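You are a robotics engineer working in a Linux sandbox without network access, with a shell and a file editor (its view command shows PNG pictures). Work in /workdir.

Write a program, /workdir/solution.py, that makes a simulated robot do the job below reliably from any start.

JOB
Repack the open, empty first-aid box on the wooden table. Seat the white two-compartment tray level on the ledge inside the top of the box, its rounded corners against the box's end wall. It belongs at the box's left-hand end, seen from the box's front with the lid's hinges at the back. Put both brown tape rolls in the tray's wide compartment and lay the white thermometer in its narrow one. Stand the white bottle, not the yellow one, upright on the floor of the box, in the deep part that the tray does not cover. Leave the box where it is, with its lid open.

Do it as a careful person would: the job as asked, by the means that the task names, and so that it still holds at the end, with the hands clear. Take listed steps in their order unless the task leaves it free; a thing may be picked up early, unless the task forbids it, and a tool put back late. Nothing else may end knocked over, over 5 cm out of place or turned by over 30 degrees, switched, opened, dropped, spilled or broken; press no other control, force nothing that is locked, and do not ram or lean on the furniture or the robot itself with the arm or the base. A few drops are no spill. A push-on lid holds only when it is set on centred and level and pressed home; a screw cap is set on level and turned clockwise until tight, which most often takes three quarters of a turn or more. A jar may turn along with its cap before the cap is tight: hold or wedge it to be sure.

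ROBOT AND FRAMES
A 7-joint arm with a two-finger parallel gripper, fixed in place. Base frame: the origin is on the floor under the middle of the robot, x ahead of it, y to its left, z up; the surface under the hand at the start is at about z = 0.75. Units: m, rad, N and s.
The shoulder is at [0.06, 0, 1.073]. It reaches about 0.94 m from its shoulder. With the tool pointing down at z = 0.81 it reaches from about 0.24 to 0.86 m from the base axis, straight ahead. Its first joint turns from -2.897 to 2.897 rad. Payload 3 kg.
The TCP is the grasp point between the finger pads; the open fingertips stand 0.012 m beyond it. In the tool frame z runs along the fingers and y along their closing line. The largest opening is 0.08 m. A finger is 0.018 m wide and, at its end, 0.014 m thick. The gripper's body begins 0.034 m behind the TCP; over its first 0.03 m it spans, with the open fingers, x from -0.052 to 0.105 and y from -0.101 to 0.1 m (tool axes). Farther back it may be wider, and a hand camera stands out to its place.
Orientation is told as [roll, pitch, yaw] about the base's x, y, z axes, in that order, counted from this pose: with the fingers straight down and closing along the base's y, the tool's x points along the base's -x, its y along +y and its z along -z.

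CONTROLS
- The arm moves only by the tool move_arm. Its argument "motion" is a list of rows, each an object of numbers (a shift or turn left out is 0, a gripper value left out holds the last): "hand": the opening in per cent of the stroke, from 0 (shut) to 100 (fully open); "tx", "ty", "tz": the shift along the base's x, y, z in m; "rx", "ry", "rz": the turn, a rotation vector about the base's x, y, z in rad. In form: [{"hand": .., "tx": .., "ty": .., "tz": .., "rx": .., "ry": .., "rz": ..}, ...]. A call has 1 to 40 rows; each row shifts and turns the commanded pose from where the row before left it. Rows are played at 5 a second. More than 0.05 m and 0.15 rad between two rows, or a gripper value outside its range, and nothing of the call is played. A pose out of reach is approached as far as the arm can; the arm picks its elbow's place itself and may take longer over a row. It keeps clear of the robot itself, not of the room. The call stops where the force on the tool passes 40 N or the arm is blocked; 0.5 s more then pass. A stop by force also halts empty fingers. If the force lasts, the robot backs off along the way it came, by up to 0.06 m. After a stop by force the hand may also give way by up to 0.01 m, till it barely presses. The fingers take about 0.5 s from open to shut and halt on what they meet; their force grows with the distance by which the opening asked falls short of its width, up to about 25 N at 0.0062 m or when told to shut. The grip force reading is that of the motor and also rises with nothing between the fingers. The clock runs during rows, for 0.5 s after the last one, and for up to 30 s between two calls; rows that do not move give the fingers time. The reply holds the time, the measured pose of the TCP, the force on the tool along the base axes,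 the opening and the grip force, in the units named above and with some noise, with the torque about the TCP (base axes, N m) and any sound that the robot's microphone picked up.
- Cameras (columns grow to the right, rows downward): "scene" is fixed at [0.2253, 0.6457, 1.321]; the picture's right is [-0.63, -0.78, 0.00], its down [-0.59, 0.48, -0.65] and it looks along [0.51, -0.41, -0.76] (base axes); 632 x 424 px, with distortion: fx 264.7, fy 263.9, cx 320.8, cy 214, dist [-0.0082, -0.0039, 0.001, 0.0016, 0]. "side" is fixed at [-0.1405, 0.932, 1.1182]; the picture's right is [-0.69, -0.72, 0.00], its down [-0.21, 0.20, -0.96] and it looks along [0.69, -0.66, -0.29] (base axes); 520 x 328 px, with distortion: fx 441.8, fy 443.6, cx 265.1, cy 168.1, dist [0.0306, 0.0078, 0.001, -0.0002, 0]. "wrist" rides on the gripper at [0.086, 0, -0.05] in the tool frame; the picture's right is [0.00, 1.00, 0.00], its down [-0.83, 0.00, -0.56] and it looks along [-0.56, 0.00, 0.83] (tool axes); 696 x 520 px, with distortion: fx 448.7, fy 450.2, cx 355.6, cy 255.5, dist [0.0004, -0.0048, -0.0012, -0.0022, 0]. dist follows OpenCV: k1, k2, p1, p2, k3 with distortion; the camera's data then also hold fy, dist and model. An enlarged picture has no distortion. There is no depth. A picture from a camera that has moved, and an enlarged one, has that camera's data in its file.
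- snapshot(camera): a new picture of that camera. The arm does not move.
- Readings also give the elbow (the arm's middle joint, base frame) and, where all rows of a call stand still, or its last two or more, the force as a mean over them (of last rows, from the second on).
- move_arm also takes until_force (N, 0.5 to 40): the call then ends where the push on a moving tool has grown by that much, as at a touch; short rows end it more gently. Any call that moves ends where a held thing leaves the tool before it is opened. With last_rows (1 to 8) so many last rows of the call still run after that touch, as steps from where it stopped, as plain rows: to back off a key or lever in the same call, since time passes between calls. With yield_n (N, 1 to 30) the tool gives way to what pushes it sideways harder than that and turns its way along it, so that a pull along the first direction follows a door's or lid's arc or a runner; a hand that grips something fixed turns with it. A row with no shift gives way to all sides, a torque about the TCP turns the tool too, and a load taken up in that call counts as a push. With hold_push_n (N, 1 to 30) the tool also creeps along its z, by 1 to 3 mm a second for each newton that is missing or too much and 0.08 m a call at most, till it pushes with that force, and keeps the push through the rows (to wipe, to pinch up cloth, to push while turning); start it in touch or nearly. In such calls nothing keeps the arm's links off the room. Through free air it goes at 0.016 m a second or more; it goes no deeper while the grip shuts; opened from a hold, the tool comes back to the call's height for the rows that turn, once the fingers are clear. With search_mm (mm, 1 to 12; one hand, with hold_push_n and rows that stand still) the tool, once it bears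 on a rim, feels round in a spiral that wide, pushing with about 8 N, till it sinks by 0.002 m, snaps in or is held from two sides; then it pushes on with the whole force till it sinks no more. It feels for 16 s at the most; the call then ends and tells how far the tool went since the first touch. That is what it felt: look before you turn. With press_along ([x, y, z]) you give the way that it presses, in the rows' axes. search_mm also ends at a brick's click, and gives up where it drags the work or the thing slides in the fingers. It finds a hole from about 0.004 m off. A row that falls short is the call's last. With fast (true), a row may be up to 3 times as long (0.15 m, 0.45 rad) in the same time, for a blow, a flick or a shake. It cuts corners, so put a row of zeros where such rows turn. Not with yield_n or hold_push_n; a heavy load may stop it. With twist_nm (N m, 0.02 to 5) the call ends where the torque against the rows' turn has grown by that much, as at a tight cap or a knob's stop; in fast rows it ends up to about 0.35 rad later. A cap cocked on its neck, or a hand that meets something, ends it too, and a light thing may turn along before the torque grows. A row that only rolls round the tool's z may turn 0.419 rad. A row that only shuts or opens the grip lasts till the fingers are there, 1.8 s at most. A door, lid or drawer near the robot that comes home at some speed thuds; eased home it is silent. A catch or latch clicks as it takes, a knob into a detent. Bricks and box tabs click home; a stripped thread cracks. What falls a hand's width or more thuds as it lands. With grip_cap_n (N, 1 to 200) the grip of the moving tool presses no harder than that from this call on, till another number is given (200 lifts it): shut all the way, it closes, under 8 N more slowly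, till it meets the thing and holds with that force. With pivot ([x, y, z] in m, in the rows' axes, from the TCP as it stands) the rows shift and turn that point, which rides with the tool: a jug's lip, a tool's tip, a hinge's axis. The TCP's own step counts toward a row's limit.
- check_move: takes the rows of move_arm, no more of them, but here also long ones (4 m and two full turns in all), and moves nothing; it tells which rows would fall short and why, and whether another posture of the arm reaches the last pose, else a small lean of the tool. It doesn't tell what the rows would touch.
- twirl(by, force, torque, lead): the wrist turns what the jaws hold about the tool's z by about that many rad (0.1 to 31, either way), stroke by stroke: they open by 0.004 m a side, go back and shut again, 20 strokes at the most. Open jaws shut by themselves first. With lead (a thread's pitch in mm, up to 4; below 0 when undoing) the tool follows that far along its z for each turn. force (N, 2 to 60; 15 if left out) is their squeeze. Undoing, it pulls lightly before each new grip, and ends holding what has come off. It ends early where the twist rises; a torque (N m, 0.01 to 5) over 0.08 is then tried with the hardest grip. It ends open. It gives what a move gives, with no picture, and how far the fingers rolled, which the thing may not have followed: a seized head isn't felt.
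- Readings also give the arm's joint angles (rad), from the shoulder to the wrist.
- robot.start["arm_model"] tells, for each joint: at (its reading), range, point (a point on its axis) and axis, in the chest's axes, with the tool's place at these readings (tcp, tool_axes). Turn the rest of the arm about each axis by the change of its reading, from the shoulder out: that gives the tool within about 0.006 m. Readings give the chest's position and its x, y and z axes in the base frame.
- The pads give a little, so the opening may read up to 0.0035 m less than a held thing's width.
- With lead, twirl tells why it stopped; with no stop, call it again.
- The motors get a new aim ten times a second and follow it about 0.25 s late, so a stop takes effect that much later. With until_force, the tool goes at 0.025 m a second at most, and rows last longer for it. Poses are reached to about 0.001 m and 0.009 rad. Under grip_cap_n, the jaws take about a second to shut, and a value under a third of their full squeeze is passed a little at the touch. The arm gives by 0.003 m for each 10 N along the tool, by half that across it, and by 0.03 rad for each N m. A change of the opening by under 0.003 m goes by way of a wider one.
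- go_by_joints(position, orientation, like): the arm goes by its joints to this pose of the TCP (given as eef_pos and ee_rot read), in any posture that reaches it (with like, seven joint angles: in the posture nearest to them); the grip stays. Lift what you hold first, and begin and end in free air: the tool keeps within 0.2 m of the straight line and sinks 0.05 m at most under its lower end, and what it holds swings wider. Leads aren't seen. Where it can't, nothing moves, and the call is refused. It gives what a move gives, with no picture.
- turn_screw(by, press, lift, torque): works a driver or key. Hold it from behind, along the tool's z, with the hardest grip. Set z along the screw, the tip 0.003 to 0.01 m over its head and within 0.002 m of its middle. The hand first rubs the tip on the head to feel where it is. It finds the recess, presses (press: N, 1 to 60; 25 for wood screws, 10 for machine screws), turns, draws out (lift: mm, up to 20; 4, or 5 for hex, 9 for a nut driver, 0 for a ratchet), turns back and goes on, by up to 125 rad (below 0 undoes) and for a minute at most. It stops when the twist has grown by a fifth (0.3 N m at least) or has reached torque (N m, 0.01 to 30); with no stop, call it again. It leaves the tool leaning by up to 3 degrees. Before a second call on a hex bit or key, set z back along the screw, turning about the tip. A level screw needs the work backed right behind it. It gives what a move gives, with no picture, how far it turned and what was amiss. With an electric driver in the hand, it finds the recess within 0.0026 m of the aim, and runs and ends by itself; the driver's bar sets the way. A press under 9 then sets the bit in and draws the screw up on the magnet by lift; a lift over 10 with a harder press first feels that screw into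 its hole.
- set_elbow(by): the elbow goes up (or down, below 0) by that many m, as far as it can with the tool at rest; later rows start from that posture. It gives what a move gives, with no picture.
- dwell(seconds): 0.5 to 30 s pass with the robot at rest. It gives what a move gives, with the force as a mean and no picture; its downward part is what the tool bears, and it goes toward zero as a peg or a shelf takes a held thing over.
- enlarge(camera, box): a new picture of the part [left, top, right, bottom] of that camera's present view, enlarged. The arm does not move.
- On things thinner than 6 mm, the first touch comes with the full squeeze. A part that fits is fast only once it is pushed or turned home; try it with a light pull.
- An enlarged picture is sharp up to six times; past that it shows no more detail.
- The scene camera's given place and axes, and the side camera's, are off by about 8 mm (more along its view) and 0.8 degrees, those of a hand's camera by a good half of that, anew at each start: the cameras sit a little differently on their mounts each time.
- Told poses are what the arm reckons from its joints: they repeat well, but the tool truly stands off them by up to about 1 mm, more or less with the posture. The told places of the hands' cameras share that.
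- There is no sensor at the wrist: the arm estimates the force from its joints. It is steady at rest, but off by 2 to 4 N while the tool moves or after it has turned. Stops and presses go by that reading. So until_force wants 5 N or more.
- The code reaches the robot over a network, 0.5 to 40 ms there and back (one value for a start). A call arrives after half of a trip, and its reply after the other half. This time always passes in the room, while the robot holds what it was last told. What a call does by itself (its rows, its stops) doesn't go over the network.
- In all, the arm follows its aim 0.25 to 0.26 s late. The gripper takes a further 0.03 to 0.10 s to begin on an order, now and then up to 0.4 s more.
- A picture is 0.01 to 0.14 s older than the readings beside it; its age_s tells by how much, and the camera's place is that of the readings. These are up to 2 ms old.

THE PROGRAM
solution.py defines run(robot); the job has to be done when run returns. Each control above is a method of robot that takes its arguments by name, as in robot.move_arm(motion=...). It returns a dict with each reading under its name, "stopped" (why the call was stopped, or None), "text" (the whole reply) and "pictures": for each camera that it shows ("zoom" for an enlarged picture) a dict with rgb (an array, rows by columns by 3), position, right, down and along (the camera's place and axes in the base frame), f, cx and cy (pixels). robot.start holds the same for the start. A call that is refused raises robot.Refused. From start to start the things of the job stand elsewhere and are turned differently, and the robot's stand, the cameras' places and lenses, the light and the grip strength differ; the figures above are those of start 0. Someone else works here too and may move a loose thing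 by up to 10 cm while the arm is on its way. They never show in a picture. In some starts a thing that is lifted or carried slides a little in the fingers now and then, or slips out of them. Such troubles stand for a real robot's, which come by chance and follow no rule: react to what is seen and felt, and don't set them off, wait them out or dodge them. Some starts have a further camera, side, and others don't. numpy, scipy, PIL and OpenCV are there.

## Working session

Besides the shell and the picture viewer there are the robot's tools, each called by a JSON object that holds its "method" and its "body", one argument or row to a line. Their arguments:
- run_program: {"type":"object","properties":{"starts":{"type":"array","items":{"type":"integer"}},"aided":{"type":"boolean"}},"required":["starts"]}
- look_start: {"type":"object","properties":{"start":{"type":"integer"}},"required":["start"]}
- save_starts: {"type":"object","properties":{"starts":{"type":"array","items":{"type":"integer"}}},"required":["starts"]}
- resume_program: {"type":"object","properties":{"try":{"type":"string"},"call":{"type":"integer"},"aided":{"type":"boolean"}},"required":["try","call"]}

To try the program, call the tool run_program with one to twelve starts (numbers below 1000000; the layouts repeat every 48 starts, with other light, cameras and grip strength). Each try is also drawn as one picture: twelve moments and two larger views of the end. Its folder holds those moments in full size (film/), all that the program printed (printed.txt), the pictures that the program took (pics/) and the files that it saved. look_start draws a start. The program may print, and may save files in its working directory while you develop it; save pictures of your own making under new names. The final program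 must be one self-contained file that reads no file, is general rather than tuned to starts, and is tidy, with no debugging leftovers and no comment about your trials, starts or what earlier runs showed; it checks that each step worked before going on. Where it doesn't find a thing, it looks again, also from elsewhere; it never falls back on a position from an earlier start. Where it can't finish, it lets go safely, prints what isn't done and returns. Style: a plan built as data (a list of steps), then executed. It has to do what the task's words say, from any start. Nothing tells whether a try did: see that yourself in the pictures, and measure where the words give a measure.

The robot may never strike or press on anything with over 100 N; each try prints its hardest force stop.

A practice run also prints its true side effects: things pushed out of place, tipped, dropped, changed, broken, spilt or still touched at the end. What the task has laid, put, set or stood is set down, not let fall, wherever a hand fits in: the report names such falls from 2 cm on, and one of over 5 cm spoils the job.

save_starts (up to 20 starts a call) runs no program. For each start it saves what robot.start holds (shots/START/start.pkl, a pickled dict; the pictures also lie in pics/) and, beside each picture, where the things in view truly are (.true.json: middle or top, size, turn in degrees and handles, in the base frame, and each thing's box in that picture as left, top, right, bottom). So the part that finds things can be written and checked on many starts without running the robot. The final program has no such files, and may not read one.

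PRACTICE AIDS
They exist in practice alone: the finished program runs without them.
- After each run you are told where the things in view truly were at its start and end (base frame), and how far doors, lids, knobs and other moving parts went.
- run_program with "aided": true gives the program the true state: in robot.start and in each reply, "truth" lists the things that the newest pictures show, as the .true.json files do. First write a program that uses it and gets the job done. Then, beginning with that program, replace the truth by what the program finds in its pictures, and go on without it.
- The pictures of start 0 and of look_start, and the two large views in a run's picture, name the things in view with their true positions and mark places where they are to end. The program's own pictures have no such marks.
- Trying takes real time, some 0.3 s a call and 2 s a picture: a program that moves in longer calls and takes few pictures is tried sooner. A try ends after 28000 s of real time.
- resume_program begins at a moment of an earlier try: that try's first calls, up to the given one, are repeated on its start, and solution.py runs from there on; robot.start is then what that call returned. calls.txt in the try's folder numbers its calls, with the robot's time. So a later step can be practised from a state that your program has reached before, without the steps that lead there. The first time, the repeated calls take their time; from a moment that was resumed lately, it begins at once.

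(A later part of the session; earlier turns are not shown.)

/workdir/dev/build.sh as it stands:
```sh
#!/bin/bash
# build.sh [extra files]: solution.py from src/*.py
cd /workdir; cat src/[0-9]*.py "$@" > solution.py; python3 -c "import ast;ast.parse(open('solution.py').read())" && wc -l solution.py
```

```bash
cd /workdir && cat src/45_vision.py
```

```text
# ---------------------------------------------------------------------------------------------
# Pictures
# ---------------------------------------------------------------------------------------------

def camera_pose(picture):
    result = np.eye(4)
    result[:3] = np.array([picture[key] for key in ("right", "down", "along", "position")]).T
    return result


def brown(yellow, red, light):
    return ramp(red, 0.28, 0.42) * ramp(red, 1.1, 0.9)


def wood(yellow, red, light):
    return ramp(yellow, 0.25, 0.45) * ramp(yellow, 1.2, 1.0) * ramp(red, -0.05, 0.05) * ramp(red, 0.42, 0.3)


def green_label(yellow, red, light):
    dark = ramp(cv2.dilate(light, np.ones((41, 41))) - light, 0.5, 0.8)
    return cv2.dilate(ramp(red, 0.15, 0.1) * ramp(0.3 * yellow - red, 0.02, 0.06) * dark, np.ones((3, 3)))


SHADES = {
    "wood": wood, "brown": brown, "label": green_label,
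    "not brown": lambda *planes: 1 - brown(*planes),
    "white": lambda yellow, red, light: ramp(np.hypot(yellow, red), 0.45, 0.25),
    "blue": lambda yellow, red, light: ramp(red, -0.1, -0.3) * ramp(yellow, 0.15, -0.1),
    "yellow": lambda yellow, red, light: ramp(yellow, 1.3, 1.8),
}


class Lens:
    """The wrist camera: its told seat on the tool, the error of that seat, and its colour cast."""

    def __init__(self, picture, tool, opening):
        self.seat = inverse(tool) @ camera_pose(picture)
        self.error = np.eye(4)
        self.cast = np.zeros(2)
        view = View(picture, self, opening)
        fingers = ~view.free & (view.light > np.median(view.light[~view.free])) & (view.shows("wood") < 0.5)
        self.cast = np.array([np.median(view.yellow[fingers]), np.median(view.red[fingers])])


class View:
    """A picture of the wrist camera. Hues are ratios of colours, which shadows leave as they are."""

    def __init__(self, picture, lens, opening):
        self.lens, self.told = lens, camera_pose(picture)
        self.focal = np.array([picture["f"], picture.get("fy", picture["f"])])
        self.centre = np.array([picture["cx"], picture["cy"]])
        self.distortion = np.array(picture.get("dist", np.zeros(5)), float)
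        logs = np.log(cv2.GaussianBlur(picture["rgb"].astype(np.float32), (0, 0), 0.8) + 4)
        self.yellow = (logs[..., 0] + logs[..., 1]) / 2 - logs[..., 2] - np.float32(lens.cast[0])
        self.red = logs[..., 0] - logs[..., 1] - np.float32(lens.cast[1])
        self.light = logs.mean(2)
        self.free = np.zeros(self.light.shape, bool)
        self.free[3:-3, 3:-3] = ~self.covered([carry(self.tool, part) for part in finger_parts(opening)], 6)[3:-3, 3:-3]

    @lru_cache(maxsize=8)
    def shows(self, colour):
        """How well each pixel shows a colour, from 0 to 1."""
        return SHADES[colour](self.yellow, self.red, self.light)

    @property
    def camera(self):
        return self.told @ self.lens.error

    @property
    def tool(self):
        return self.told @ inverse(self.lens.seat)

    def project(self, points):
        camera = self.camera
        local = (points - camera[:3, 3]) @ camera[:3, :3]
        depth = np.maximum(local[..., 2], 1e-3)
        x, y = np.clip(local[..., 0] / depth, -2, 2), np.clip(local[..., 1] / depth, -2, 2)
        k1, k2, p1, p2, _ = self.distortion
        r = x * x + y * y
        gain = 1 + k1 * r + k2 * r * r
        return np.stack([x * gain + 2 * p1 * x * y + p2 * (r + 2 * x * x),
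                         y * gain + 2 * p2 * x * y + p1 * (r + 2 * y * y)], -1) * self.focal + self.centre

    def on_level(self, pixels, z):
        """Where the rays through pixels meet a level plane."""
        flat = cv2.undistortPoints(((pixels - self.centre) / self.focal)[None], np.eye(3), self.distortion)
        rays = np.c_[flat.reshape(-1, 2), np.ones(len(pixels))] @ self.camera[:3, :3].T
        return self.camera[:3, 3] + rays * (z - self.camera[2, 3]) / np.minimum(rays[:, 2:], -1e-3)

    def at(self, image, pixels):
        columns = np.clip(pixels[..., 0] + 0.5, 0, image.shape[1] - 1).astype(int)
        return image[np.clip(pixels[..., 1] + 0.5, 0, image.shape[0] - 1).astype(int), columns]

    def covered(self, parts, margin):
        """The pixels on which convex parts appear, or within a margin of them."""
        mask = np.zeros(self.light.shape, np.uint8)
        for part in parts:
            cv2.fillConvexPoly(mask, cv2.convexHull(self.project(part).round().astype(np.int32)), 1)
        return cv2.dilate(mask, np.ones((2 * margin + 1,) * 2, np.uint8)) > 0

    def change(self, image, pixels, normals, offsets):
        """By how much an image rises across each normal, at each offset along it."""
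        ends = [pixels[:, None] + (offsets + side)[:, None] * normals[:, None] for side in (-1, 1)]
        before, after = (map_coordinates(image, [e[..., 1], e[..., 0]], order=1, mode="nearest") for e in ends)
        return after - before


# ---------------------------------------------------------------------------------------------
# Edges of things, and poses fitted to them
# ---------------------------------------------------------------------------------------------

EDGE_SPACING, LEAST_CONTRAST, HUE_BLEED = 6.0, 0.008, 0.5
EDGE_TOLERANCE = 0.0008
LENS_PLAY = np.array([0.006, 0.006, 0.01, 0.012, 0.012, 0.012])
ON_LEVEL, ANY_WAY = np.array([0.02, 0.02, 0.0, 0.0, 0.0, 0.3]), np.array([0.02, 0.02, 0.02, 0.3, 0.3, 0.3])


def level_line(points, by_hue=False, up=1):
    return points[::up], np.tile([0.0, 0.0, up], (len(points), 1)), by_hue


def band(radius, z):
    return lathe((radius, z)), lathe((1.0, 0.0)), False


# Mixtures of yellow and red that rise from a thing to what lies round it.
HUES = {"roll": [(0.0, -1.0), (0.8, -0.8)]}
AGAINST_WOOD = [(0.9, 0.45)]

# Closed lines that show on a thing besides its outline, the way their surface faces, and whether hue marks them.
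LINES = {
    "roll": [level_line(lathe((CORE_RADIUS, ROLL_HEIGHT)), True), level_line(lathe((CORE_RADIUS, 0.0)), True, -1)],
    "tray": [level_line(rounded(*TRAY_HALF, TRAY_RIM, *TRAY_CORNERS)),
             level_line(rounded(0.0395, 0.076, TRAY_RIM, 0.030, 0.0005) + [WIDE_X, 0, 0]),
             level_line(rounded(0.0205, 0.076, TRAY_RIM, 0.0005, 0.002) + [NARROW_X, 0, 0])],
    "bottle": [level_line(lathe((CAP_RADIUS, BOTTLE_HEIGHT))), band(BOTTLE_RADIUS, 0.008), band(BOTTLE_RADIUS, 0.056)],
}


def along_line(view, corners):
    """Evenly spaced points on a closed line, their outward normals in the picture, and the corners they follow."""
    corners = np.vstack([corners, corners[:1]])
    lengths = np.linalg.norm(np.diff(corners, axis=0), axis=1)
    distances = np.linalg.norm((corners[1:] + corners[:-1]) / 2 - view.camera[:3, 3], axis=1)
    run = np.r_[0, np.cumsum(lengths / distances * view.focal[0])]
    marks = np.arange(EDGE_SPACING / 2, run[-1], EDGE_SPACING)
    points = np.stack([np.interp(marks, run, axis) for axis in corners.T], 1)
    index = np.searchsorted(run, marks) - 1
    ahead = unit(view.project(points + 1e-4 * unit(corners[index + 1] - corners[index])) - view.project(points))
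    return points, ahead[:, ::-1] * [1, -1], index


class Edges:
    """Points on a thing's outline that nothing hides, with their normals in a picture.

    Against the wood, the change of hue marks the outline. Where white stands against white
    (plain), changes of brightness count too, and so do the lines on the thing."""

    def __init__(self, view, thing, others=(), plain=False):
        plain = plain or thing.askew
        self.view, self.kind, self.plain = view, thing.kind, plain
        self.pixels_per_metre = view.focal[0] / np.linalg.norm(thing.middle - view.camera[:3, 3])
        parts = thing.parts
        shapes = [view.project(part).astype(np.float32) for part in parts]
        hulls = [cv2.convexHull(shape, returnPoints=False)[:, 0] for shape in shapes]
        found = []
        for k, part in enumerate(parts):
            points, normals, _ = along_line(view, part[hulls[k]])
            rest = [shapes[j][hulls[j]] for j in range(len(parts)) if j != k]
            shown = np.array([all(cv2.pointPolygonTest(hull, pixel, True) < -1 for hull in rest)
                              for pixel in map(tuple, view.project(points))], bool)
            found.append((points[shown], normals[shown], np.ones(shown.sum(), bool)))
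        for corners, facing, by_hue in LINES.get(thing.kind, []):
            points, normals, index = along_line(view, carry(thing.pose, corners))
            shown = np.sum(facing[index] @ thing.pose[:3, :3].T * unit(view.camera[:3, 3] - points), 1) > 0.25
            shown &= plain or by_hue
            found.append((points[shown], -normals[shown], np.full(shown.sum(), by_hue)))
        points, normals, by_hue = (np.concatenate(column) for column in zip(*found))
        shown = view.at(view.free, view.project(points))
        holders = [other for other in others if other.kind in ("box", "tray") and other.kind != thing.kind]
        if holders and shown.any():
            toward = unit(view.camera[:3, 3] - points[shown])[:, None]
            rays = points[shown, None] + np.linspace(0.004, 0.12, 60)[:, None] * toward
            shown[shown] = Room(holders).distance(rays.reshape(-1, 3)).reshape(-1, 60).min(1) > 0.0003
        self.points, self.normals, self.by_hue = points[shown], normals[shown], by_hue[shown]

    def contrast(self, offsets):
        """How strong an edge of the right sort lies at each offset along each normal."""
        view, pixels = self.view, self.view.project(self.points)
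        yellow, red = (view.change(image, pixels, self.normals, offsets + HUE_BLEED) for image in (view.yellow, view.red))
        hue = np.max([a * yellow + b * red for a, b in HUES.get(self.kind, AGAINST_WOOD)], 0)
        light = 0.35 * self.plain * abs(view.change(view.light, pixels, self.normals, offsets))
        return np.where(self.by_hue[:, None], np.maximum(hue - 0.06, 0) + light * ramp(hue, -0.12, -0.06),
                        light * ramp(abs(hue), 0.2, 0.1))

    def offsets(self, window):
        """How far along its normal each point's edge lies, and how strong it is."""
        offsets = np.arange(-window - 1, window + 1.1, 0.5)
        contrast = self.contrast(offsets)
        peaks = (contrast[:, 1:-1] >= contrast[:, :-2]) & (contrast[:, 1:-1] > contrast[:, 2:])
        best = 1 + np.argmax(peaks * contrast[:, 1:-1] * np.exp(-(offsets[1:-1] / window) ** 2), 1)
        before, peak, after = (contrast[np.arange(len(best)), best + k] for k in (-1, 0, 1))
        finer = np.clip((before - after) / np.minimum(2 * (before + after - 2 * peak), -1e-9), -1, 1)
        return offsets[best] + 0.5 * finer, peak * peaks.any(1)

    def window(self, reach):
        return np.ceil(max(2.0, reach * self.pixels_per_metre))

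    def match(self):
        """The share of the edges that show in their places; a miss counts less where no wood is behind."""
        tolerance = self.window(EDGE_TOLERANCE)
        offsets, strength = self.offsets(tolerance + 1)
        found = ramp(strength, 0.004, 0.025) * (abs(offsets) < tolerance)
        behind = self.view.at(self.view.shows("wood"), self.view.project(self.points) + 3 * tolerance * self.normals)
        missed = (1 - found) * (1.0 if self.plain else 0.4 + 0.6 * behind)
        return found.sum() / (found.sum() + missed.sum() + 2)


def pull(edges, frame):
    """Pixels along their normals by which edges move for each unit of a twist in a frame."""
    pixels = edges.view.project(edges.points)
    slopes = np.stack([np.sum((edges.view.project(edges.points + 1e-5 * axis) - pixels) * edges.normals, 1) / 1e-5
                       for axis in frame[:3, :3].T], 1)
    return np.c_[slopes, np.cross(carry(inverse(frame), edges.points), slopes)]


def level_frame(thing):
    return pose(*thing.middle)


def fit(sightings, reach, others=(), plain=False, lens=None):
    """Move things, each given with its views, onto edges that lie within reach; with a lens, fit its error too."""
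    plays = [ANY_WAY if thing.askew else ON_LEVEL for thing, _ in sightings]
    scale = np.concatenate(plays + [LENS_PLAY * (lens is not None)])
    frames = [level_frame(thing) for thing, _ in sightings]
    moved = np.zeros(len(scale))
    for reach in np.geomspace(reach, EDGE_TOLERANCE, 5 if lens is None else 9):
        rows, wanted, windows = [], [], []
        for k, (thing, views) in enumerate(sightings):
            for view in views:
                edges = Edges(view, thing, others, plain)
                offsets, strength = edges.offsets(edges.window(reach))
                found = strength > LEAST_CONTRAST
                row = np.zeros((found.sum(), len(scale)))
                row[:, 6 * k:6 * k + 6] = pull(edges, frames[k])[found]
                row[:, -6:] = -pull(edges, view.camera)[found]
                rows.append(row * scale)
                wanted.append(offsets[found])
                windows.append(np.full(found.sum(), edges.window(reach)))
        rows, wanted, windows = np.vstack(rows), np.concatenate(wanted), np.concatenate(windows)
        step = np.zeros(len(scale))
        for share in np.geomspace(2.0, 0.35, 10):
            weights = 0.2 / (1 + ((wanted - rows @ step) / (share * windows)) ** 2) ** 2
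            step = np.linalg.solve(rows.T * weights @ rows + np.eye(len(scale)), rows.T @ (weights * wanted) - moved)
        moved += step
        twists = [twist(vector) for vector in (step * scale).reshape(-1, 6)]
        for (thing, _), own, change in zip(sightings, frames, twists):
            thing.pose = own @ change @ inverse(own) @ thing.pose
        if lens is not None:
            lens.error = lens.error @ twists[-1]


# ---------------------------------------------------------------------------------------------
# Finding things by their colours
# ---------------------------------------------------------------------------------------------

def on_axis(xs, z, ys=(0.0,)):
    return block(xs, ys, (z,))


# Points that show a colour from whichever side they are seen; the first of them leads the search.
COLOURS = {
    "box": [("white", np.vstack([[(0, -0.06, 0.05)], rounded(0.108, 0.062, 0.004, 0.029),
                                 rounded(0.123, 0.083, 0.097, 0.036)]))],
    "tray": [("white", np.vstack([[(0, 0, 0.016)], rounded(0.058, 0.073, 0.002, 0.027, 0.002)[::2],
                                  rounded(0.058, 0.073, 0.031, 0.027, 0.002)[1::2],
                                  block((-0.058, 0.0, 0.058), (-0.035, 0.0, 0.035), (0.016,))]))],
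    "roll": [("brown", lathe((0.012, 0.004))[::2]), ("not brown", lathe((0.027, 0.012))[::2])],
    "thermometer": [("blue", np.vstack([on_axis((0.038, 0.029, 0.034, 0.043, 0.048), 0.0055), on_axis((-0.052,), 0.011)])),
                    ("white", on_axis((-0.06, -0.045, -0.03, -0.015, 0.0), 0.0055, (-0.006, 0.006))),
                    ("white", on_axis((0.004, 0.010, 0.016), 0.0055))],
    "bottle": [("white", np.vstack([[(0, 0, 0.08)], lathe((0.014, 0.075), (0.008, 0.112))[::3]])),
               ("label", np.stack([lathe((0.018, z))[::3] for z in (0.012, 0.024, 0.036)], 1))],
}


def colour_match(view, poses, colour, points):
    """For each pose, the share of the points that show a colour; of each row of points one will do."""
    points = points.reshape(len(points), -1, 3)
    pixels = view.project(carry(poses, points.reshape(-1, 3))).reshape(len(poses), *points.shape[:2], 2)
    return np.where(view.at(view.free, pixels), view.at(view.shows(colour), pixels), 0.45).max(2).mean(1)


def surroundings(kind, rest):
    """Pairs of points round a resting thing, at its foot and top, of which one always shows the table."""
    points = carry(rest, np.vstack(SHAPES[kind]))
    grown = (points[:, None] + lathe((0.007, 0.0))[::2]).reshape(-1, 3)
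    ring = evenly(cv2.convexHull(grown[:, :2].astype(np.float32))[:, 0], 32)
    ring = ring[ring[:, 1] < 0.02] if kind == "box" else ring
    pairs = np.stack([np.c_[ring, np.full(len(ring), z)] for z in (0.0, points[:, 2].max())], 1)
    return carry(inverse(rest), pairs.reshape(-1, 3)).reshape(pairs.shape)


def likeness(view, kind, poses, around=None):
    """How well a picture's colours agree with a thing in each of the poses, from 0 to 1."""
    probes = COLOURS[kind] + ([] if around is None else [("wood", around)] * 2)
    shares = [colour_match(view, poses, *probe) for probe in probes]
    if kind == "bottle":
        end_on = abs(np.sum(poses[:, :3, 2] * unit(view.camera[:3, 3] - poses[:, :3, 3]), 1))
        shares[1] = np.maximum(shares[1], 0.8 * ramp(end_on, 0.85, 0.95))
    return np.prod(shares, 0) ** (2 / len(probes))


def best_apart(poses, scores, count):
    """The best poses that differ clearly from each other."""
    chosen = []
    while len(chosen) < count and scores.max(initial=0) > 0.2:
        best = poses[scores.argmax()]
        chosen.append(best)
        change = abs(poses - best)
        scores = np.where((change[:, :3, 3].max(1) < 0.025) & (change[:, :3, :3].max((1, 2)) < 0.5), 0, scores)
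    return chosen


def find(view, kind, level=TABLE_Z, near=None, within=0.15, others=()):
    """What may be things of a kind that rest at a level, each with its score, the best first."""
    colour, lead = COLOURS[kind][0][0], COLOURS[kind][0][1][:1]
    rows, columns = np.nonzero(((view.shows(colour) > 0.5) & view.free)[::2, ::2])
    if not len(rows):
        return []
    step = {"box": 0.016, "tray": 0.01, "bottle": 0.007}.get(kind, 0.003)
    found = []
    for rest in RESTS[kind]:
        around = surroundings(kind, rest) if level < TABLE_Z + 0.001 else None
        spots = view.on_level(2.0 * np.c_[columns, rows], level + carry(rest, lead)[0, 2])
        close = np.linalg.norm(spots[:, :2] - (view.camera[:2, 3] if near is None else near[:2]), axis=1)
        spots = step * np.unique(np.round(spots[close < (0.85 if near is None else within + 0.04), :2] / step), axis=0)
        yaws = [0] if kind in ROUND and tilt(rest) < 0.1 else range(0, 360, 5 if kind == "thermometer" else 12)
        poses, scores = [], []
        for yaw in yaws:
            turned = pose(0, 0, level, rad(yaw)) @ rest
            batch = shifted(np.repeat(turned[None], len(spots), 0), *(spots - carry(turned, lead)[0, :2]).T)
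            if around is not None:
                batch = batch[colour_match(view, batch, "wood", around[::4]) > 0.3]
            poses.append(batch)
            scores.append(likeness(view, kind, batch, around))
        for guess in best_apart(np.concatenate(poses), np.concatenate(scores), 4):
            for spread in (1.0, 0.5, 0.25):
                moves = scatter(150, spread * np.array([step, step, 0, 0, 0, 0.12 * (len(yaws) > 1)]))
                middle = level_frame(Thing(kind, guess))
                options = middle @ moves @ inverse(middle) @ guess
                guess = options[likeness(view, kind, options, around).argmax()]
            thing = Thing(kind, guess, [view])
            fit([(thing, [view])], 1.5 * step + 0.004, others, around is None)
            score = likeness(view, kind, thing.pose[None], around)[0] * Edges(view, thing, others, around is None).match()
            found.append((score * (1.0 if rest is RESTS[kind][0] else 0.85), thing))
    return sorted(found, key=lambda entry: -entry[0])


def scatter(count, spread):
    """Small moves, the first of them none."""
    vectors = np.random.default_rng(count).normal(size=(count, 6)) * spread
    vectors[0] = 0
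    moves = np.tile(np.eye(4), (count, 1, 1))
    moves[:, :3, :3], moves[:, :3, 3] = Rotation.from_rotvec(vectors[:, 3:]).as_matrix(), vectors[:, :3]
    return moves


# ---------------------------------------------------------------------------------------------
# Finding a thing that has fallen askew
# ---------------------------------------------------------------------------------------------

DIRECTIONS = 8
RIMS = np.array([evenly(line, 28) for line, _, _ in LINES["tray"][1:]])


def line_maps(view, blur):
    """For each of some directions, how near each pixel lies to an edge that runs that way."""
    down, right = np.gradient(view.light)
    maps = []
    for angle in np.pi * np.arange(DIRECTIONS) / DIRECTIONS:
        across, along = (abs(down * np.cos(a) - right * np.sin(a)) for a in (angle, angle + np.pi / 2))
        edges = ramp(cv2.GaussianBlur(across - 1.5 * along, (0, 0), 1.0), 0.001, 0.012) * view.free
        maps.append(cv2.GaussianBlur(cv2.dilate(edges.astype(np.float32), np.ones((blur, blur))), (0, 0), blur / 2))
    return np.stack(maps, -1)


def rim_match(view, maps, poses):
    """For each pose of the tray, the share of its rims that lie along edges."""
    pixels = view.project(carry(poses, RIMS.reshape(-1, 3))).reshape(len(poses), *RIMS.shape[:2], 2)
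    ahead = np.roll(pixels, -1, 2) - pixels
    ways = np.round(np.arctan2(ahead[..., 1], ahead[..., 0]) / np.pi * DIRECTIONS).astype(int) % DIRECTIONS
    return np.take_along_axis(view.at(maps, pixels + ahead / 2), ways[..., None], -1).mean((1, 2, 3))


def find_askew(views, guess, others):
    """The pose near a guess, at any height and slant, that fits several views best; narrowed down in rounds."""
    corners = np.vstack(SHAPES[guess.kind])[::3]
    poses = guess.pose @ scatter(60000, [0.045, 0.045, 0.025, 0.3, 0.3, 0.5])
    for blur, keep, spread in ((11, 400, 1.0), (9, 200, 0.7), (7, 100, 0.5), (5, 50, 0.3), (3, 25, 0.15), (3, 1, 0.0)):
        spare = np.minimum(Room(others).spare(poses, corners), carry(poses, corners)[..., 2].min(1) - TABLE_Z)
        poses = poses[spare > min(-0.003 - 0.008 * spread, np.percentile(spare, 90))]
        scores = np.ones(len(poses))
        for view in views:
            maps = line_maps(view, blur)
            scores *= np.concatenate([rim_match(view, maps, chunk) * likeness(view, guess.kind, chunk)
                                      for chunk in np.array_split(poses, len(poses) // 1000 + 1)])
        best = poses[np.argsort(-scores)[:keep]]
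        poses = np.vstack([best, np.resize(best, (8000, 4, 4)) @ scatter(8000, spread * np.repeat([0.008, 0.12], 3))])
    thing = Thing(guess.kind, poses[0], views, askew=True)
    fit([(thing, views)], 0.004, others)
    return thing
```

```bash
cd /workdir && cat src/50_scene.py src/60_handling.py
```

```text
# ---------------------------------------------------------------------------------------------
# The scene: what is known of the things, and the looking that it takes
# ---------------------------------------------------------------------------------------------

ABOVE_LID = TABLE_Z + 0.31
SURVEY_STEP, SURVEY_LIMIT = rad(35), 2.75
SURVEYS = [(0.31, 1.13, rad(-4)), (0.40, 1.12, rad(10)), (0.33, 1.09, rad(-16))]
LIKELY, FAIR, CREDIBLE, SURE = 0.25, 0.45, 0.55, 0.68
KINDS = {"box": "box", "tray": "tray", "first roll": "roll", "second roll": "roll",
         "thermometer": "thermometer", "bottle": "bottle"}


def over(holder, point, margin=0.0):
    """Whether a point lies over the box or the tray."""
    half = BOX_OUTER[:2] if holder.kind == "box" else TRAY_HALF
    return bool(np.all(abs(carry(inverse(holder.pose), point[None])[0, :2]) < np.add(half, margin)))


class Scene:
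    def __init__(self, robot):
        self.arm = Arm(robot)
        self.lens = Lens(robot.start["pictures"]["wrist"], self.arm.pose, self.arm.width)
        self.things, self.table = {}, Table()
        self.overview, self.surveys, self.calibrated = [], 0, False

    def knows(self, name):
        return name in self.things and bool(self.things[name].views)

    def room(self, *without):
        return Room([thing for thing in self.things.values() if thing not in without], self.table)

    def in_box(self, thing):
        return thing.kind != "box" and "box" in self.things and over(self.things["box"], thing.middle)

    def holders(self, thing):
        return [self.things[name] for name in ("box", "tray") if self.in_box(thing) and self.knows(name)]

    def snap(self):
        self.arm.rest()
        picture = self.arm.robot.snapshot(camera="wrist")["pictures"]["wrist"]
        return View(picture, self.lens, self.arm.width)

    def travel(self, end):
        self.arm.go(*route(self.arm, self.room(), end, hand_points(STROKE)[0]), opening=STROKE)
        self.arm.raise_elbow()

    def look(self, point, distance, yaw=None, lean=0.0):
        """A view of a point, as nearly from the wanted side as reach, room and the line of sight allow."""
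        arm, options = self.arm, []
        yaw = arm.bearing(point) if yaw is None else yaw
        for turn, more_lean, farther in product(range(-165, 181, 15), (0, -10, 10, 20, 30), np.arange(0, 0.17, 0.04)):
            tool = hand_pose((0, 0, 0), yaw + rad(turn), lean + rad(more_lean))
            tool[:3, 3] = point - carry(tool @ self.lens.seat, (distance + farther) * np.array([[0, -0.1, 1]]))[0]
            options.append((tool, abs(turn) / 30 + abs(more_lean) / 15 + farther / 0.05))
        poses, costs = unzipped(options)
        usable = (arm.slack(poses) > 0.03) & (self.knows("box") | (poses[:, 2, 3] > ABOVE_LID))
        usable[usable] = self.room().spare(poses[usable], hand_points(STROKE)[0]) > 0.03
        if not usable.any():
            raise Setback("no place to look from")
        poses, costs = poses[usable], costs[usable]
        sight = point + np.linspace(0.25, 0.9, 14)[:, None, None] * ((poses @ self.lens.seat)[:, :3, 3] - point)
        blocked = self.room().distance(sight.reshape(-1, 3)).reshape(14, -1).min(0) < 0.012
        self.travel(poses[np.argmin(costs + 3 * blocked)])
        return self.snap()

    def survey(self):
        """Sweep over the table to both its ends, each time from other places."""
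        arm = self.arm
        radius, z, lean = SURVEYS[self.surveys % len(SURVEYS)]
        self.surveys += 1
        self.overview = []
        middle = arm.bearing(self.things["box"].middle if "box" in self.things else arm.pose[:3, 3])
        for side, first in ((1, 0), (-1, 1)):
            for bearing in middle + side * SURVEY_STEP * np.arange(first, 6):
                if abs(bearing) > SURVEY_LIMIT:
                    break
                self.travel(hand_pose(arm.point_at(bearing, radius, z), bearing, lean))
                self.overview.append(self.snap())
                if np.array_split(self.overview[-1].shows("wood"), 4, 1)[::side][-1].mean() < 0.06:
                    break

    def plausible(self, name, thing, level=TABLE_Z):
        """Whether a find is neither another known thing nor in a place where nothing can rest at its level."""
        if thing.kind != "box" and self.in_box(thing) != (level > TABLE_Z):
            return False
        return all(np.linalg.norm(other.middle - thing.middle) > 0.028 for key, other in self.things.items()
                   if key != name and other.views and other.kind not in ("box", "tray"))

    def candidates(self, name):
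        """What the overview shows that may be a thing, the likeliest first."""
        found = sorted((entry for view in self.overview for entry in find(view, KINDS[name])), key=lambda e: -e[0])
        kept = []
        for score, thing in found:
            if score > LIKELY and self.plausible(name, thing) and all(
                    np.linalg.norm(thing.middle - other.middle) > 0.03 for _, other in kept):
                kept.append((score, thing))
        return kept[:3]

    def match(self, thing, view):
        return Edges(view, thing, self.holders(thing), self.in_box(thing)).match()

    def refit(self, thing, view, reach):
        """A copy of a thing, moved onto the edges in a view."""
        copy = replace(thing, views=[view])
        fit([(copy, [view])], reach, self.holders(thing), self.in_box(thing))
        return copy

    def levels(self, name, point):
        """The heights at which a thing may have come to rest near a point."""
        if name == "box" or not self.knows("box") or not over(self.things["box"], point, 0.12):
            return [TABLE_Z]
        if name == "tray":
            return [TABLE_Z]
        tray = [BOX_LEDGE + TRAY_FLOOR, BOX_LEDGE + TRAY_RIM] if self.in_box(self.things["tray"]) else []
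        return TABLE_Z + np.array([0.0, BOX_FLOOR] + tray)

    def sight(self, name, view, guess, within=0.15):
        """Take a thing's pose from a view, at a guess or else near it; False if it does not show there."""
        best = self.refit(guess, view, 0.006)
        score = self.match(best, view) * (likeness(view, best.kind, best.pose[None])[0] > 0.1)
        if (score < SURE or guess.fallen and not guess.views) and not guess.askew:
            for level in self.levels(name, guess.middle):
                holders = [self.things[key] for key in ("box", "tray") if level > TABLE_Z and self.knows(key)]
                for likely, thing in find(view, guess.kind, level, guess.middle, within, holders):
                    match = self.match(thing, view) - 0.05
                    if likely > LIKELY and match > score and self.plausible(name, thing, level):
                        best, score = thing, match
        if score < FAIR:
            return False
        if apart(best.pose, guess.pose) < 0.004 and np.linalg.norm(turn_between(best.pose, guess.pose)) < 0.05:
            joint = replace(best, views=guess.views[-5:] + [view])
            fit([(joint, joint.views)], 0.002, self.holders(best), self.in_box(best))
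            best = joint if self.match(joint, view) > score - 0.15 else best
        self.note(name, best)
        return True

    def note(self, name, thing):
        known = self.things.setdefault(name, thing)
        known.pose, known.views, known.askew = thing.pose, thing.views, thing.askew

    def sight_askew(self, name, views, guess):
        """Take a thing's pose from several views, however it lies near a guess; False if it does not show there."""
        holders = [self.things[key] for key in ("box", "tray") if key != name and self.knows(key)]
        best, score = None, CREDIBLE
        for turn, height in product((0, np.pi), (0.02, 0.075)):
            start = pose(*guess.pose[:2, 3], TABLE_Z + height, heading(guess.pose) + turn)
            found = find_askew(views, Thing(guess.kind, start), holders)
            match = min(Edges(view, found, holders).match() for view in views)
            if match > score:
                best, score = found, match
        if best is None:
            return False
        for level in TABLE_Z, TABLE_Z + BOX_LEDGE:
            if tilt(best.pose) < rad(2) and abs(best.pose[2, 3] - level) < 0.002:
                best = Thing(best.kind, pose(*best.pose[:2, 3], level, heading(best.pose)), views)
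        self.note(name, best)
        return True

    def look_round(self, name, guess, distance, within):
        """Look for a thing at a guess, if need be from a second side."""
        views = []
        for turn in (0, 100):
            views.append(self.look(guess.middle, distance, self.arm.bearing(guess.middle) + rad(turn)))
            if name != "tray" and self.sight(name, views[-1], guess, within):
                return True
        return name == "tray" and self.sight_askew(name, views, guess)

    def search(self, name):
        """Find a thing: round its last place, in the overview, and then in a new one."""
        lost = self.things.get(name)
        if lost is not None and self.look_round(name, lost, 0.36, 0.3):
            return
        candidates = [] if lost else self.candidates(name)
        if not candidates:
            self.survey()
        for score, thing in candidates or self.candidates(name):
            if score > SURE and name not in ("box", "tray"):
                self.note(name, thing)
                return
            if self.look_round(name, thing, 0.3, 0.05):
                return
        self.overview = []
        raise Setback(f"the {name} does not show")

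    def calibrate(self, tray, looks, reach):
        """Fit the camera's seat and the tray to more views of it, from all sides; True if they all agree."""
        views = [self.look(tray.middle, distance, self.arm.bearing(tray.middle) + rad(turn)) for turn, distance in looks]
        turned = Thing("tray", tray.pose @ pose(yaw=np.pi))
        fit([(tray, tray.views + views)], reach, lens=self.lens)
        fit([(turned, views)], reach)
        own, other = ([Edges(view, thing).match() for view in views] for thing in (tray, turned))
        tray.views += views
        if sum(other) > sum(own):
            tray.pose = turned.pose
            fit([(tray, tray.views)], reach, lens=self.lens)
        return min(Edges(view, tray).match() for view in views) > 0.8

    def look_into_box(self):
        """Bring the box, and all that is thought to be in it, up to date."""
        box = self.things["box"]
        view = self.look(carry(box.pose, np.array([[0, -0.01, 0.09]]))[0], 0.26, heading(box.pose) + np.pi / 2, rad(-10))
        for name in KINDS:
            thing = self.things.get(name)
            if thing is box or thing is not None and self.in_box(thing):
                if not self.sight(name, view, thing):
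                    thing.views = []

    def map_table(self, views):
        for view in views:
            self.table.add(view, self.things.values())


# ---------------------------------------------------------------------------------------------
# Taking things up and setting them down
# ---------------------------------------------------------------------------------------------

NEAR, LOOSE, CARRYING_ROOM = 0.045, 0.015, 0.028
OVERTRAVEL, SLIDE_LIMIT, STOPPING_WAY = 0.002, 0.015, 0.05
OFF_WALL, PAST_WALL = 0.004, 0.0015


def holds(arm, grips):
    return max(grips.width - 0.004, 0.0008) < arm.width < grips.width + 0.003


def laden(arm, thing, move):
    """Points on the hand and on the thing in it, in the tool frame."""
    outline = np.vstack([evenly(part, 4 * len(part)) for part in SHAPES[thing.kind]] + SHAPES[thing.kind])
    return np.vstack([hand_points(arm.width)[0], carry(inverse(move.grip), outline)])


def check_unmoved(scene, thing, least):
    """Stop if the thing no longer shows where the fingers are going."""
    view = scene.snap()
    seen = scene.refit(thing, view, 0.005)
    if len(Edges(view, thing).points) > 50 and (scene.match(seen, view) < least or apart(seen.pose, thing.pose) > 0.007):
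        raise Setback(f"the {thing.kind} has moved")


def approach(scene, name, plan):
    """Come over a thing and see it from there; returns the move to make and how well the thing showed."""
    arm, thing = scene.arm, scene.things[name]
    move = plan(0.2)
    for _ in range(4):
        if move is None:
            break
        scene.travel(backed(move.start @ move.grip, RISES[thing.kind][0]))
        view = scene.snap()
        if not scene.sight(name, view, thing):
            break
        scene.map_table([view])
        move = plan(2.0)
        hover = None if move is None else backed(move.start @ move.grip, RISES[thing.kind][0])
        if move and apart(hover, arm.aim) < 0.015 and np.linalg.norm(turn_between(hover, arm.aim)) < 0.2:
            return move, scene.match(thing, view)
    raise Setback(f"the {name} is not where it was")


def take(scene, thing, move, match):
    arm, grip = scene.arm, move.start @ move.grip
    arm.settle(backed(grip, NEAR))
    check_unmoved(scene, thing, 0.6 * match)
    arm.grip(move.grips.opening)
    if arm.feel_down(grip) > 0.003:
        raise Setback(f"the fingers met something at the {thing.kind}")
    check_unmoved(scene, thing, 0.5 * match)
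    arm.grip(0.0, rows=2)
    if not holds(arm, move.grips):
        raise Setback(f"the fingers missed the {thing.kind}")
    aside = way_out(scene.room(thing), shifted(grip, z=LOOSE), laden(arm, thing, move))
    move.start, grip = shifted(move.start, *aside), shifted(grip, *aside)
    arm.go(*[shifted(grip, z=LOOSE)] * (2 if aside.any() else 0), shifted(grip, z=RISES[thing.kind][0]), row_shift=0.02)


def set_down(scene, thing, move, goal):
    """Carry the held thing to a pose and lower it till it rests; the tray then slides to the box's end wall."""
    arm, end = scene.arm, goal @ move.grip
    seating = thing.kind == "tray" and scene.in_box(Thing("tray", goal))
    aside = goal[:2, 0] * seating
    above = shifted(end, *OFF_WALL * aside, RISES[thing.kind][1])
    arm.go(*route(arm, scene.room(thing), above, laden(arm, thing, move), CARRYING_ROOM))
    arm.raise_elbow()
    arm.settle(shifted(end, *OFF_WALL * aside, NEAR))
    if not holds(arm, move.grips):
        raise Setback(f"the {thing.kind} slipped out")
    left = arm.feel_down(shifted(end, *OFF_WALL * aside, -OVERTRAVEL))
    if left > SLIDE_LIMIT:
        arm.follow([shifted(arm.pose, z=NEAR)])
        raise Setback(f"the {thing.kind} met something on its way down")
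    if seating:
        arm.go(shifted(end, *OFF_WALL * aside, left), shifted(end, *-PAST_WALL * aside, left), row_shift=0.003)
        arm.feel_down(shifted(end, *-PAST_WALL * aside, -OVERTRAVEL))
    thing.pose, thing.askew, thing.fallen = goal, False, False
    if thing.kind == "thermometer" and scene.in_box(thing):
        thing.pose = pose(*goal[:2, 3], TABLE_Z + BOX_LEDGE + TRAY_FLOOR, heading(goal))


def let_go(scene, thing, move):
    """Open the fingers no wider than there is room for, and rise clear."""
    arm = scene.arm
    arm.grip(max(move.grips.release, min(arm.width + 0.006, STROKE)), rows=3)
    arm.follow([shifted(arm.aim, z=np.clip(ABOVE_LID - arm.aim[2, 3], 0, RISES[thing.kind][1]))], row_shift=0.02)


def transfer(scene, name, plan):
    """Take a thing to a goal. If that fails with the thing in hand, it is put back."""
    arm, thing = scene.arm, scene.things[name]
    move = None
    try:
        move, match = approach(scene, name, plan)
        take(scene, thing, move, match)
        set_down(scene, thing, move, move.goal)
    except Setback:
        if move is not None and arm.opening == 0:
            put_back(scene, thing, move)
        raise
    finally:
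        thing.views = []
        if move is not None:
            let_go(scene, thing, move)


def put_back(scene, thing, move):
    arm = scene.arm
    try:
        if holds(arm, move.grips):
            set_down(scene, thing, move, move.start)
            return
    except Setback:
        if holds(arm, move.grips):
            arm.feel_down(shifted(arm.pose, z=(move.start @ move.grip)[2, 3] - arm.pose[2, 3]))
    held = arm.pose @ inverse(move.grip)
    back = move.start[:2, 3] - held[:2, 3]
    thing.pose = pose(*held[:2, 3] + unit(back) * min(np.linalg.norm(back), STOPPING_WAY), TABLE_Z, heading(held))
    thing.askew, thing.fallen = False, True


def planner(scene, name, goals, without=()):
    """Plans a thing's move to one of its goals, from where it then is."""
    def plan(turn_cost):
        thing = scene.things[name]
        return best_move(scene.arm, scene.room(thing, *without), thing, grips_on(thing), goals(scene.things, thing), turn_cost)
    return plan


def parking_planner(scene, name, goals=None):
    """Plans a thing's move to a bare place on the table: one that leads on to its goals, or else one out of the way."""
    arm, thing = scene.arm, scene.things[name]
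    room = scene.room(thing)
    stops = parking_goals(arm, room, thing, 0.11 if goals is None else 0.05)
    if goals is not None:
        stops = leading_on(arm, room, thing, stops, goals(scene.things, thing))
    return lambda turn_cost: best_move(arm, room, thing, grips_on(thing, parking=True), stops, turn_cost)


def make_room(scene, name, goals):
    """Where no grip leads to the goal, park what is in the way, or the thing itself for another grip."""
    thing = scene.things[name]
    loose = [key for key in KINDS if key not in ("box", name) and scene.knows(key) and not scene.in_box(scene.things[key])]
    near = [key for key in loose if np.linalg.norm(scene.things[key].middle - thing.middle) < 0.2]
    in_way = [key for key in near if planner(scene, name, goals, [scene.things[key]])(0.2)]
    for key in [name] * (name == "thermometer") + in_way + [name] + near:
        plan = parking_planner(scene, key, goals if key == name else None)
        if plan(0.2):
            transfer(scene, key, plan)
            scene.things[key].parked = True
            scene.search(key)
            return
    raise Setback(f"no grip on the {name}")
```

```bash
cd /workdir && cat src/70_plan.py dev/trace.py dev/chaos.py dev/res.py dev/show.py
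```

```text
# ---------------------------------------------------------------------------------------------
# Steps
# ---------------------------------------------------------------------------------------------

def find_tray(scene):
    """The tray also serves to calibrate the camera, at first from high up."""
    scene.survey()
    for _, tray in scene.candidates("tray"):
        tray.views = [view for view in scene.overview if len(Edges(view, tray).points) > 40]
        if scene.calibrate(tray, [(-90, 0.4), (90, 0.4)], 0.018):
            scene.things["tray"] = tray
            scene.overview += tray.views[-2:]
            return
        scene.lens.error = np.eye(4)
    raise Setback("the tray does not show")


def calibrate_closely(scene):
    if not scene.knows("tray"):
        scene.search("tray")
    tray = scene.things["tray"]
    if not scene.calibrate(tray, [(175, 0.26), (85, 0.26), (0, 0.22)], 0.008):
        tray.views = []
        raise Setback("the views of the tray disagree")
    scene.calibrated = True
    scene.overview += tray.views[-3:]


def take_stock(scene):
    """Find the small things, note the yellow bottle as an obstacle, and map the rest of the table."""
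    for name in KINDS:
        try:
            if not scene.knows(name):
                scene.search(name)
        except Setback as why:
            print(f"Setback: {why}.")
    view = max(scene.overview, key=lambda view: (view.shows("yellow") * view.free).sum(), default=None)
    if view is not None and (view.shows("yellow") * view.free).sum() > 200:
        pixel = np.median(np.argwhere(view.shows("yellow") * view.free > 0.5), 0)[None, ::-1]
        scene.things["yellow bottle"] = Thing("yellow bottle", pose(*view.on_level(pixel, TABLE_Z + 0.04)[0, :2], TABLE_Z))
    scene.map_table(scene.overview)
    scene.overview = []


def pack(name, goals, scene):
    """One go at getting a thing to its place; each starts from what has been seen last.

    What has fallen into its place is set down there anew, unless the fingers cannot get at it."""
    missing = [key for key in ("box", "tray", name) if not scene.knows(key)]
    if missing:
        scene.search(missing[0])
    elif planner(scene, name, goals)(0.2):
        if name == "tray":
            scene.look_into_box()
        transfer(scene, name, planner(scene, name, goals))
        scene.look_into_box()
    elif scene.things[name].fallen:
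        scene.things[name].fallen = False
    else:
        make_room(scene, name, goals)


def withdraw(scene):
    arm = scene.arm
    bearing = arm.bearing(arm.pose[:3, 3])
    scene.travel(hand_pose(arm.point_at(bearing, 0.42, ABOVE_LID + 0.03), bearing))


# ---------------------------------------------------------------------------------------------
# Checks
# ---------------------------------------------------------------------------------------------

def seen_in(scene, name, holder):
    """A thing as last seen, in the frame of the box or the tray; None if either is unknown or it has just fallen."""
    if scene.knows(name) and scene.knows(holder) and not scene.things[name].fallen:
        return Thing(KINDS[name], inverse(scene.things[holder].pose) @ scene.things[name].pose)
    return None


def tray_seated(scene):
    tray = seen_in(scene, "tray", "box")
    return tray is not None and (apart(tray.pose, pose(SEAT_X, 0, BOX_LEDGE)) < 0.004 and tilt(tray.pose) < rad(3)
                                 and abs(heading(tray.pose)) < rad(4))


def in_compartment(name, left, right, scene):
    thing = seen_in(scene, name, "tray")
    return thing is not None and bool(left < thing.middle[0] < right and abs(thing.middle[1]) < TRAY_HALF[1]
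                                      and 0 < thing.middle[2] < TRAY_RIM - 0.01)


def bottle_stands(scene):
    bottle = seen_in(scene, "bottle", "box")
    return bottle is not None and bool(bottle.upright and SEAT_X + TRAY_HALF[0] < bottle.middle[0] < BOX_WELL[0]
                                       and abs(bottle.middle[1]) < BOX_WELL[1] and bottle.pose[2, 3] < 0.01)


def hand_clear(scene):
    return scene.arm.pose[2, 3] > ABOVE_LID and scene.arm.radius(scene.arm.pose[:3, 3]) < 0.45


# ---------------------------------------------------------------------------------------------
# The plan
# ---------------------------------------------------------------------------------------------

@dataclass
class Step:
    """An action is repeated till its check holds; a vital step that stays undone ends the job."""
    text: str
    action: Callable
    check: Callable
    vital: bool = False
    goes: int = 3


def packing(text, name, goals, check, vital=False):
    return Step(text, partial(pack, name, goals), check, vital, goes=12)


PREPARATION = [
    Step("find the tray", find_tray, lambda scene: "tray" in scene.things, vital=True),
    Step("find the box", lambda scene: scene.search("box"), lambda scene: scene.knows("box"), vital=True),
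    Step("calibrate the camera", calibrate_closely, lambda scene: scene.calibrated, vital=True),
    Step("take stock of the table", take_stock, lambda scene: scene.table.bare.any()),
]
PACKING = [
    packing("seat the tray at the box's left end", "tray", seat_goals, tray_seated, vital=True),
    packing("put the first roll in the wide compartment", "first roll", roll_goals,
            partial(in_compartment, "first roll", -TRAY_HALF[0], DIVIDER_X)),
    packing("put the second roll in the wide compartment", "second roll", roll_goals,
            partial(in_compartment, "second roll", -TRAY_HALF[0], DIVIDER_X)),
    packing("lay the thermometer in the narrow compartment", "thermometer", thermometer_goals,
            partial(in_compartment, "thermometer", DIVIDER_X, TRAY_HALF[0])),
    packing("stand the white bottle in the deep part of the box", "bottle", bottle_goals, bottle_stands),
]
LEAVING = Step("take the hand clear", withdraw, hand_clear)


def execute(scene, step):
    for _ in range(step.goes):
        if step.check(scene):
            break
        try:
            step.action(scene)
        except (Setback, scene.arm.robot.Refused) as why:
            print(f"Setback: {why}.")
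    return step.check(scene)


def run(robot):
    scene = Scene(robot)
    for step in PREPARATION + PACKING + PACKING:
        if not execute(scene, step) and step.vital:
            break
    execute(scene, LEAVING)
    undone = [step.text for step in PACKING + [LEAVING] if not step.check(scene)]
    print("Not done: " + "; ".join(undone) + "." if undone else "The box is packed.")


import sys, time, traceback, functools, pickle
sys.path.append('/workdir/dev')
from spy import Spy, true_poses
_run = run
np.set_printoptions(suppress=True, precision=1, linewidth=200)
SPY = None; DEPTH = [0]


def _err(thing):
    tr = [(T, r) for k, T, r in true_poses(SPY.truth) if k == thing.kind]
    if not tr: return 'no truth'
    T, r = min(tr, key=lambda e: apart(e[0], thing.pose))
    if thing.kind == 'box': d = (inverse(T) @ thing.pose)[:3, 3]
    else: d = T[:3, :3].T @ (thing.middle - r['centre'])
    return f"err {d * 1000}" + ('' if thing.kind in ROUND else f" yaw {np.degrees(wrapped(heading(thing.pose) - heading(T))):.1f}") + f" tilt {np.degrees(tilt(thing.pose)):.0f}/{r.get('tilt')}"


def _say(t): print(f"{SPY.calls:4d} {SPY.read['t']:5.0f}s p{len(SPY.log):<3d}" + ' ' * DEPTH[0] + t)


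def _wrap(owner, name, after=None, tag=False):
    f = getattr(owner, name) if isinstance(owner, type) else globals()[name]

    def g(*a, **k):
        label = name + ' ' + ' '.join(x if isinstance(x, str) else x.kind for x in a if isinstance(x, (str, Thing)))
        if tag: SPY.tag = label; _say(label)
        DEPTH[0] += 1
        try: r = f(*a, **k)
        finally: DEPTH[0] -= 1
        if after: _say(label + ': ' + after(r, *a))
        return r
    setattr(owner, name, g) if isinstance(owner, type) else globals().__setitem__(name, g)


for n in ('approach', 'take', 'set_down', 'let_go', 'put_back', 'make_room'): _wrap(None, n, tag=True)
for n in ('survey', 'search', 'look_into_box'): _wrap(Scene, n, tag=True)
_wrap(Scene, 'sight', lambda r, s, name, view, *a: f"{r} " + (f"match {s.match(s.things[name], view):.2f} n {len(s.things[name].views)} {_err(s.things[name])}" if r else ''))
_wrap(Scene, 'sight_askew', lambda r, s, name, views, *a: f"{r} " + (f"askew {s.things[name].askew} match {[round(float(s.match(s.things[name], v)), 2) for v in views]} {_err(s.things[name])}" if r else ''))
_wrap(None, 'way_out', lambda r, *a: str(r * 1000))
_wrap(Scene, 'calibrate', lambda r, s, tray, *a: f"{r} {_err(tray)} lens {s.lens.error[:3, 3] * 1000} {[round(float(Edges(v, tray).match()), 2) for v in tray.views]}", tag=True)
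_wrap(Scene, 'candidates', lambda r, s, name: str([(round(float(a), 2), (t.middle[:2] * 100).round().astype(int).tolist()) for a, t in r]))
_wrap(Arm, 'feel_down', lambda r, a, *x: f"left {r * 1000:.1f} w {a.width * 1000:.1f}")
_wrap(None, 'best_move', lambda m, *a: 'None' if m is None else f"grip {m.grip[:3, 3] * 1000} z {m.grip[:3, 2]} goal {m.goal[:3, 3] * 100}")
_lib = Scene.look_into_box


def _look_into_box(s):
    _lib(s); t = seen_in(s, 'tray', 'box')
    if t is not None and s.in_box(s.things['tray']): _say(f"  seat off {(t.pose[:3, 3] - [SEAT_X, 0, BOX_LEDGE]) * 1000} yaw {np.degrees(heading(t.pose)):.1f}")


Scene.look_into_box = _look_into_box
_unm = check_unmoved


def check_unmoved(scene, thing, least):
    snap = scene.snap
    def spy():
        view = snap(); seen = scene.refit(thing, view, .005)
        _say(f"  unmoved? match {scene.match(seen, view):.2f}/{least:.2f} shift {apart(seen.pose, thing.pose) * 1000:.1f} n {len(Edges(view, thing).points)} {_err(thing)}")
        return view
    scene.snap = spy
    try: _unm(scene, thing, least)
    finally: del scene.snap


def run(robot):
    global SPY
    SPY = robot = Spy(robot)
    out = sys.stdout; sys.stdout = open('notes.txt', 'w', buffering=1)
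    try: _run(robot)
    except Exception: traceback.print_exc(file=sys.stdout)
    print('cpu', round(time.process_time()), 'rss', __import__('resource').getrusage(0).ru_maxrss // 1024)
    robot.save(); sys.stdout.close(); sys.stdout = out
    print(open('notes.txt').read().split('\n')[-3][:200])


# dev only: lets a held thing go, or loosens the grip, somewhere on its way
CHAOS = eval(open('/workdir/dev/chaos.txt').read())
PACKING[:] = [PACKING[k] for k in CHAOS['steps']]
_rng = np.random.default_rng(int(time.time() * 1000) % 100000 + __import__('os').getpid())
_left = dict(CHAOS['events']); _armed = {}
_take, _play = take, Arm.play


def take(scene, thing, move, match):
    _armed.clear()
    if thing.kind in _left:
        mode, low, high = _left.pop(thing.kind)
        _armed.update(mode=mode, start=(move.start @ move.grip)[:3, 3], goal=(move.goal @ move.grip)[:3, 3], share=_rng.uniform(low, high))
    _take(scene, thing, move, match)


def _chaos_play(arm, rows, **options):
    if _armed and arm.opening == 0:
        places = np.array(arm.reading['eef_pos']) + np.cumsum([[r.get(k, 0) for k in ('tx', 'ty', 'tz')] for r in rows], 0)
        whole = np.linalg.norm((_armed['goal'] - _armed['start'])[:2])
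        due = (places[:, 2] > _armed['start'][2] + 0.06) & (np.linalg.norm((places - _armed['goal'])[:, :2], axis=1) <= whole * (1 - _armed['share']) + 0.006)
        if due.any():
            k, mode = int(due.argmax()) + 1, _armed['mode']; _armed.clear()
            _say(f'CHAOS {mode} at {places[k - 1] * 100}')
            if mode == 'drop':
                tail = [dict(r) for r in rows[k:k + 2]] or [{}]
                tail[0]['hand'] = (arm.width + 0.004) / STROKE * 100
                _play(arm, (rows[:k] + tail)[-40:] if k < 38 else tail); _play(arm, [{'hand': 0}] * 2); arm.aim = arm.pose
                arm.reading['stopped'] = 'the held thing left the tool'
                return False
            _play(arm, rows[:k])
            _play(arm, [{'hand': 0}] * 3, grip_cap_n=CHAOS.get('cap', 1)); _play(arm, [{'hand': 0}] * 2, grip_cap_n=200)
            return _play(arm, rows[k:], **options) if rows[k:] else True
    return _play(arm, rows, **options)


Arm.play = _chaos_play
import sys,glob,re
for f in sorted(glob.glob(f'/workdir/runs/{sys.argv[1]}_start*/notes.txt'),key=lambda f:int(re.search(r'start(\d+)',f)[1])):
    L=open(f).read().split('\n'); print('==',f.split('/')[-2],L[-2])
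    for i,l in enumerate(L):
        show=l.startswith(('Setback','Not done','Traceback')) or 'make_room' in l or 'False' in l or 'Error' in l
        m=re.search(r'sight .*match ([\d.]+) n \d+ err \[(.*?)\]',l)
        if m and (float(m[1])<.6 or max(abs(float(x)) for x in m[2].split())>4): show=True
        m=re.search(r'calibrate tray: True err \[(.*?)\]',l)
        if m and max(abs(float(x)) for x in m[1].split())>2: show=True
        m=re.search(r'left ([\d.-]+)',l)
        if m and float(m[1])>8: show=True
        if 'stopped=' in l and 'as much as was asked' not in l and 'stopped=None' not in l and 'held thing' not in l: show=True
        if show: print(f'  {i:3d}',re.sub(r' +',' ',l.replace('; the commanded pose is now the measured one','').replace('the arm was held up ',''))[:150])
import sys,pickle,cv2,numpy as np
sys.path.append('/workdir/dev')
from mont import mont
def bright(rgb):
    im=rgb[:,:,::-1].astype(np.float32); g=np.percentile(im,99)
    return (255*np.clip(im/g,0,1)**.75).astype(np.uint8)
if __name__=='__main__':
    out,cols,scale=sys.argv[1],int(sys.argv[2]),float(sys.argv[3]); ims=[];labs=[]
    for spec in sys.argv[4:]:
        run,tags=spec.split(':'); L=pickle.load(open(f'/workdir/runs/{run}/log.pkl','rb'))
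        for tag in tags.split(','):
            for i,l in enumerate(L):
                if l['tag']==tag or str(i)==tag: ims.append(bright(l['pic']['rgb'])); labs.append(f"{run} {i} {l['tag']}")
    mont(ims,out,cols,scale,1,labs)
```

```bash
cd /workdir && dev/build.sh dev/trace.py && df -h /workdir | tail -1 && nproc && free -g | head -2
```

```text
1762 solution.py
/dev/vda        252G  5.7G   76G   8% /
2
               total        used        free      shared  buff/cache   available
Mem:               3           0           3           0           0           3
```

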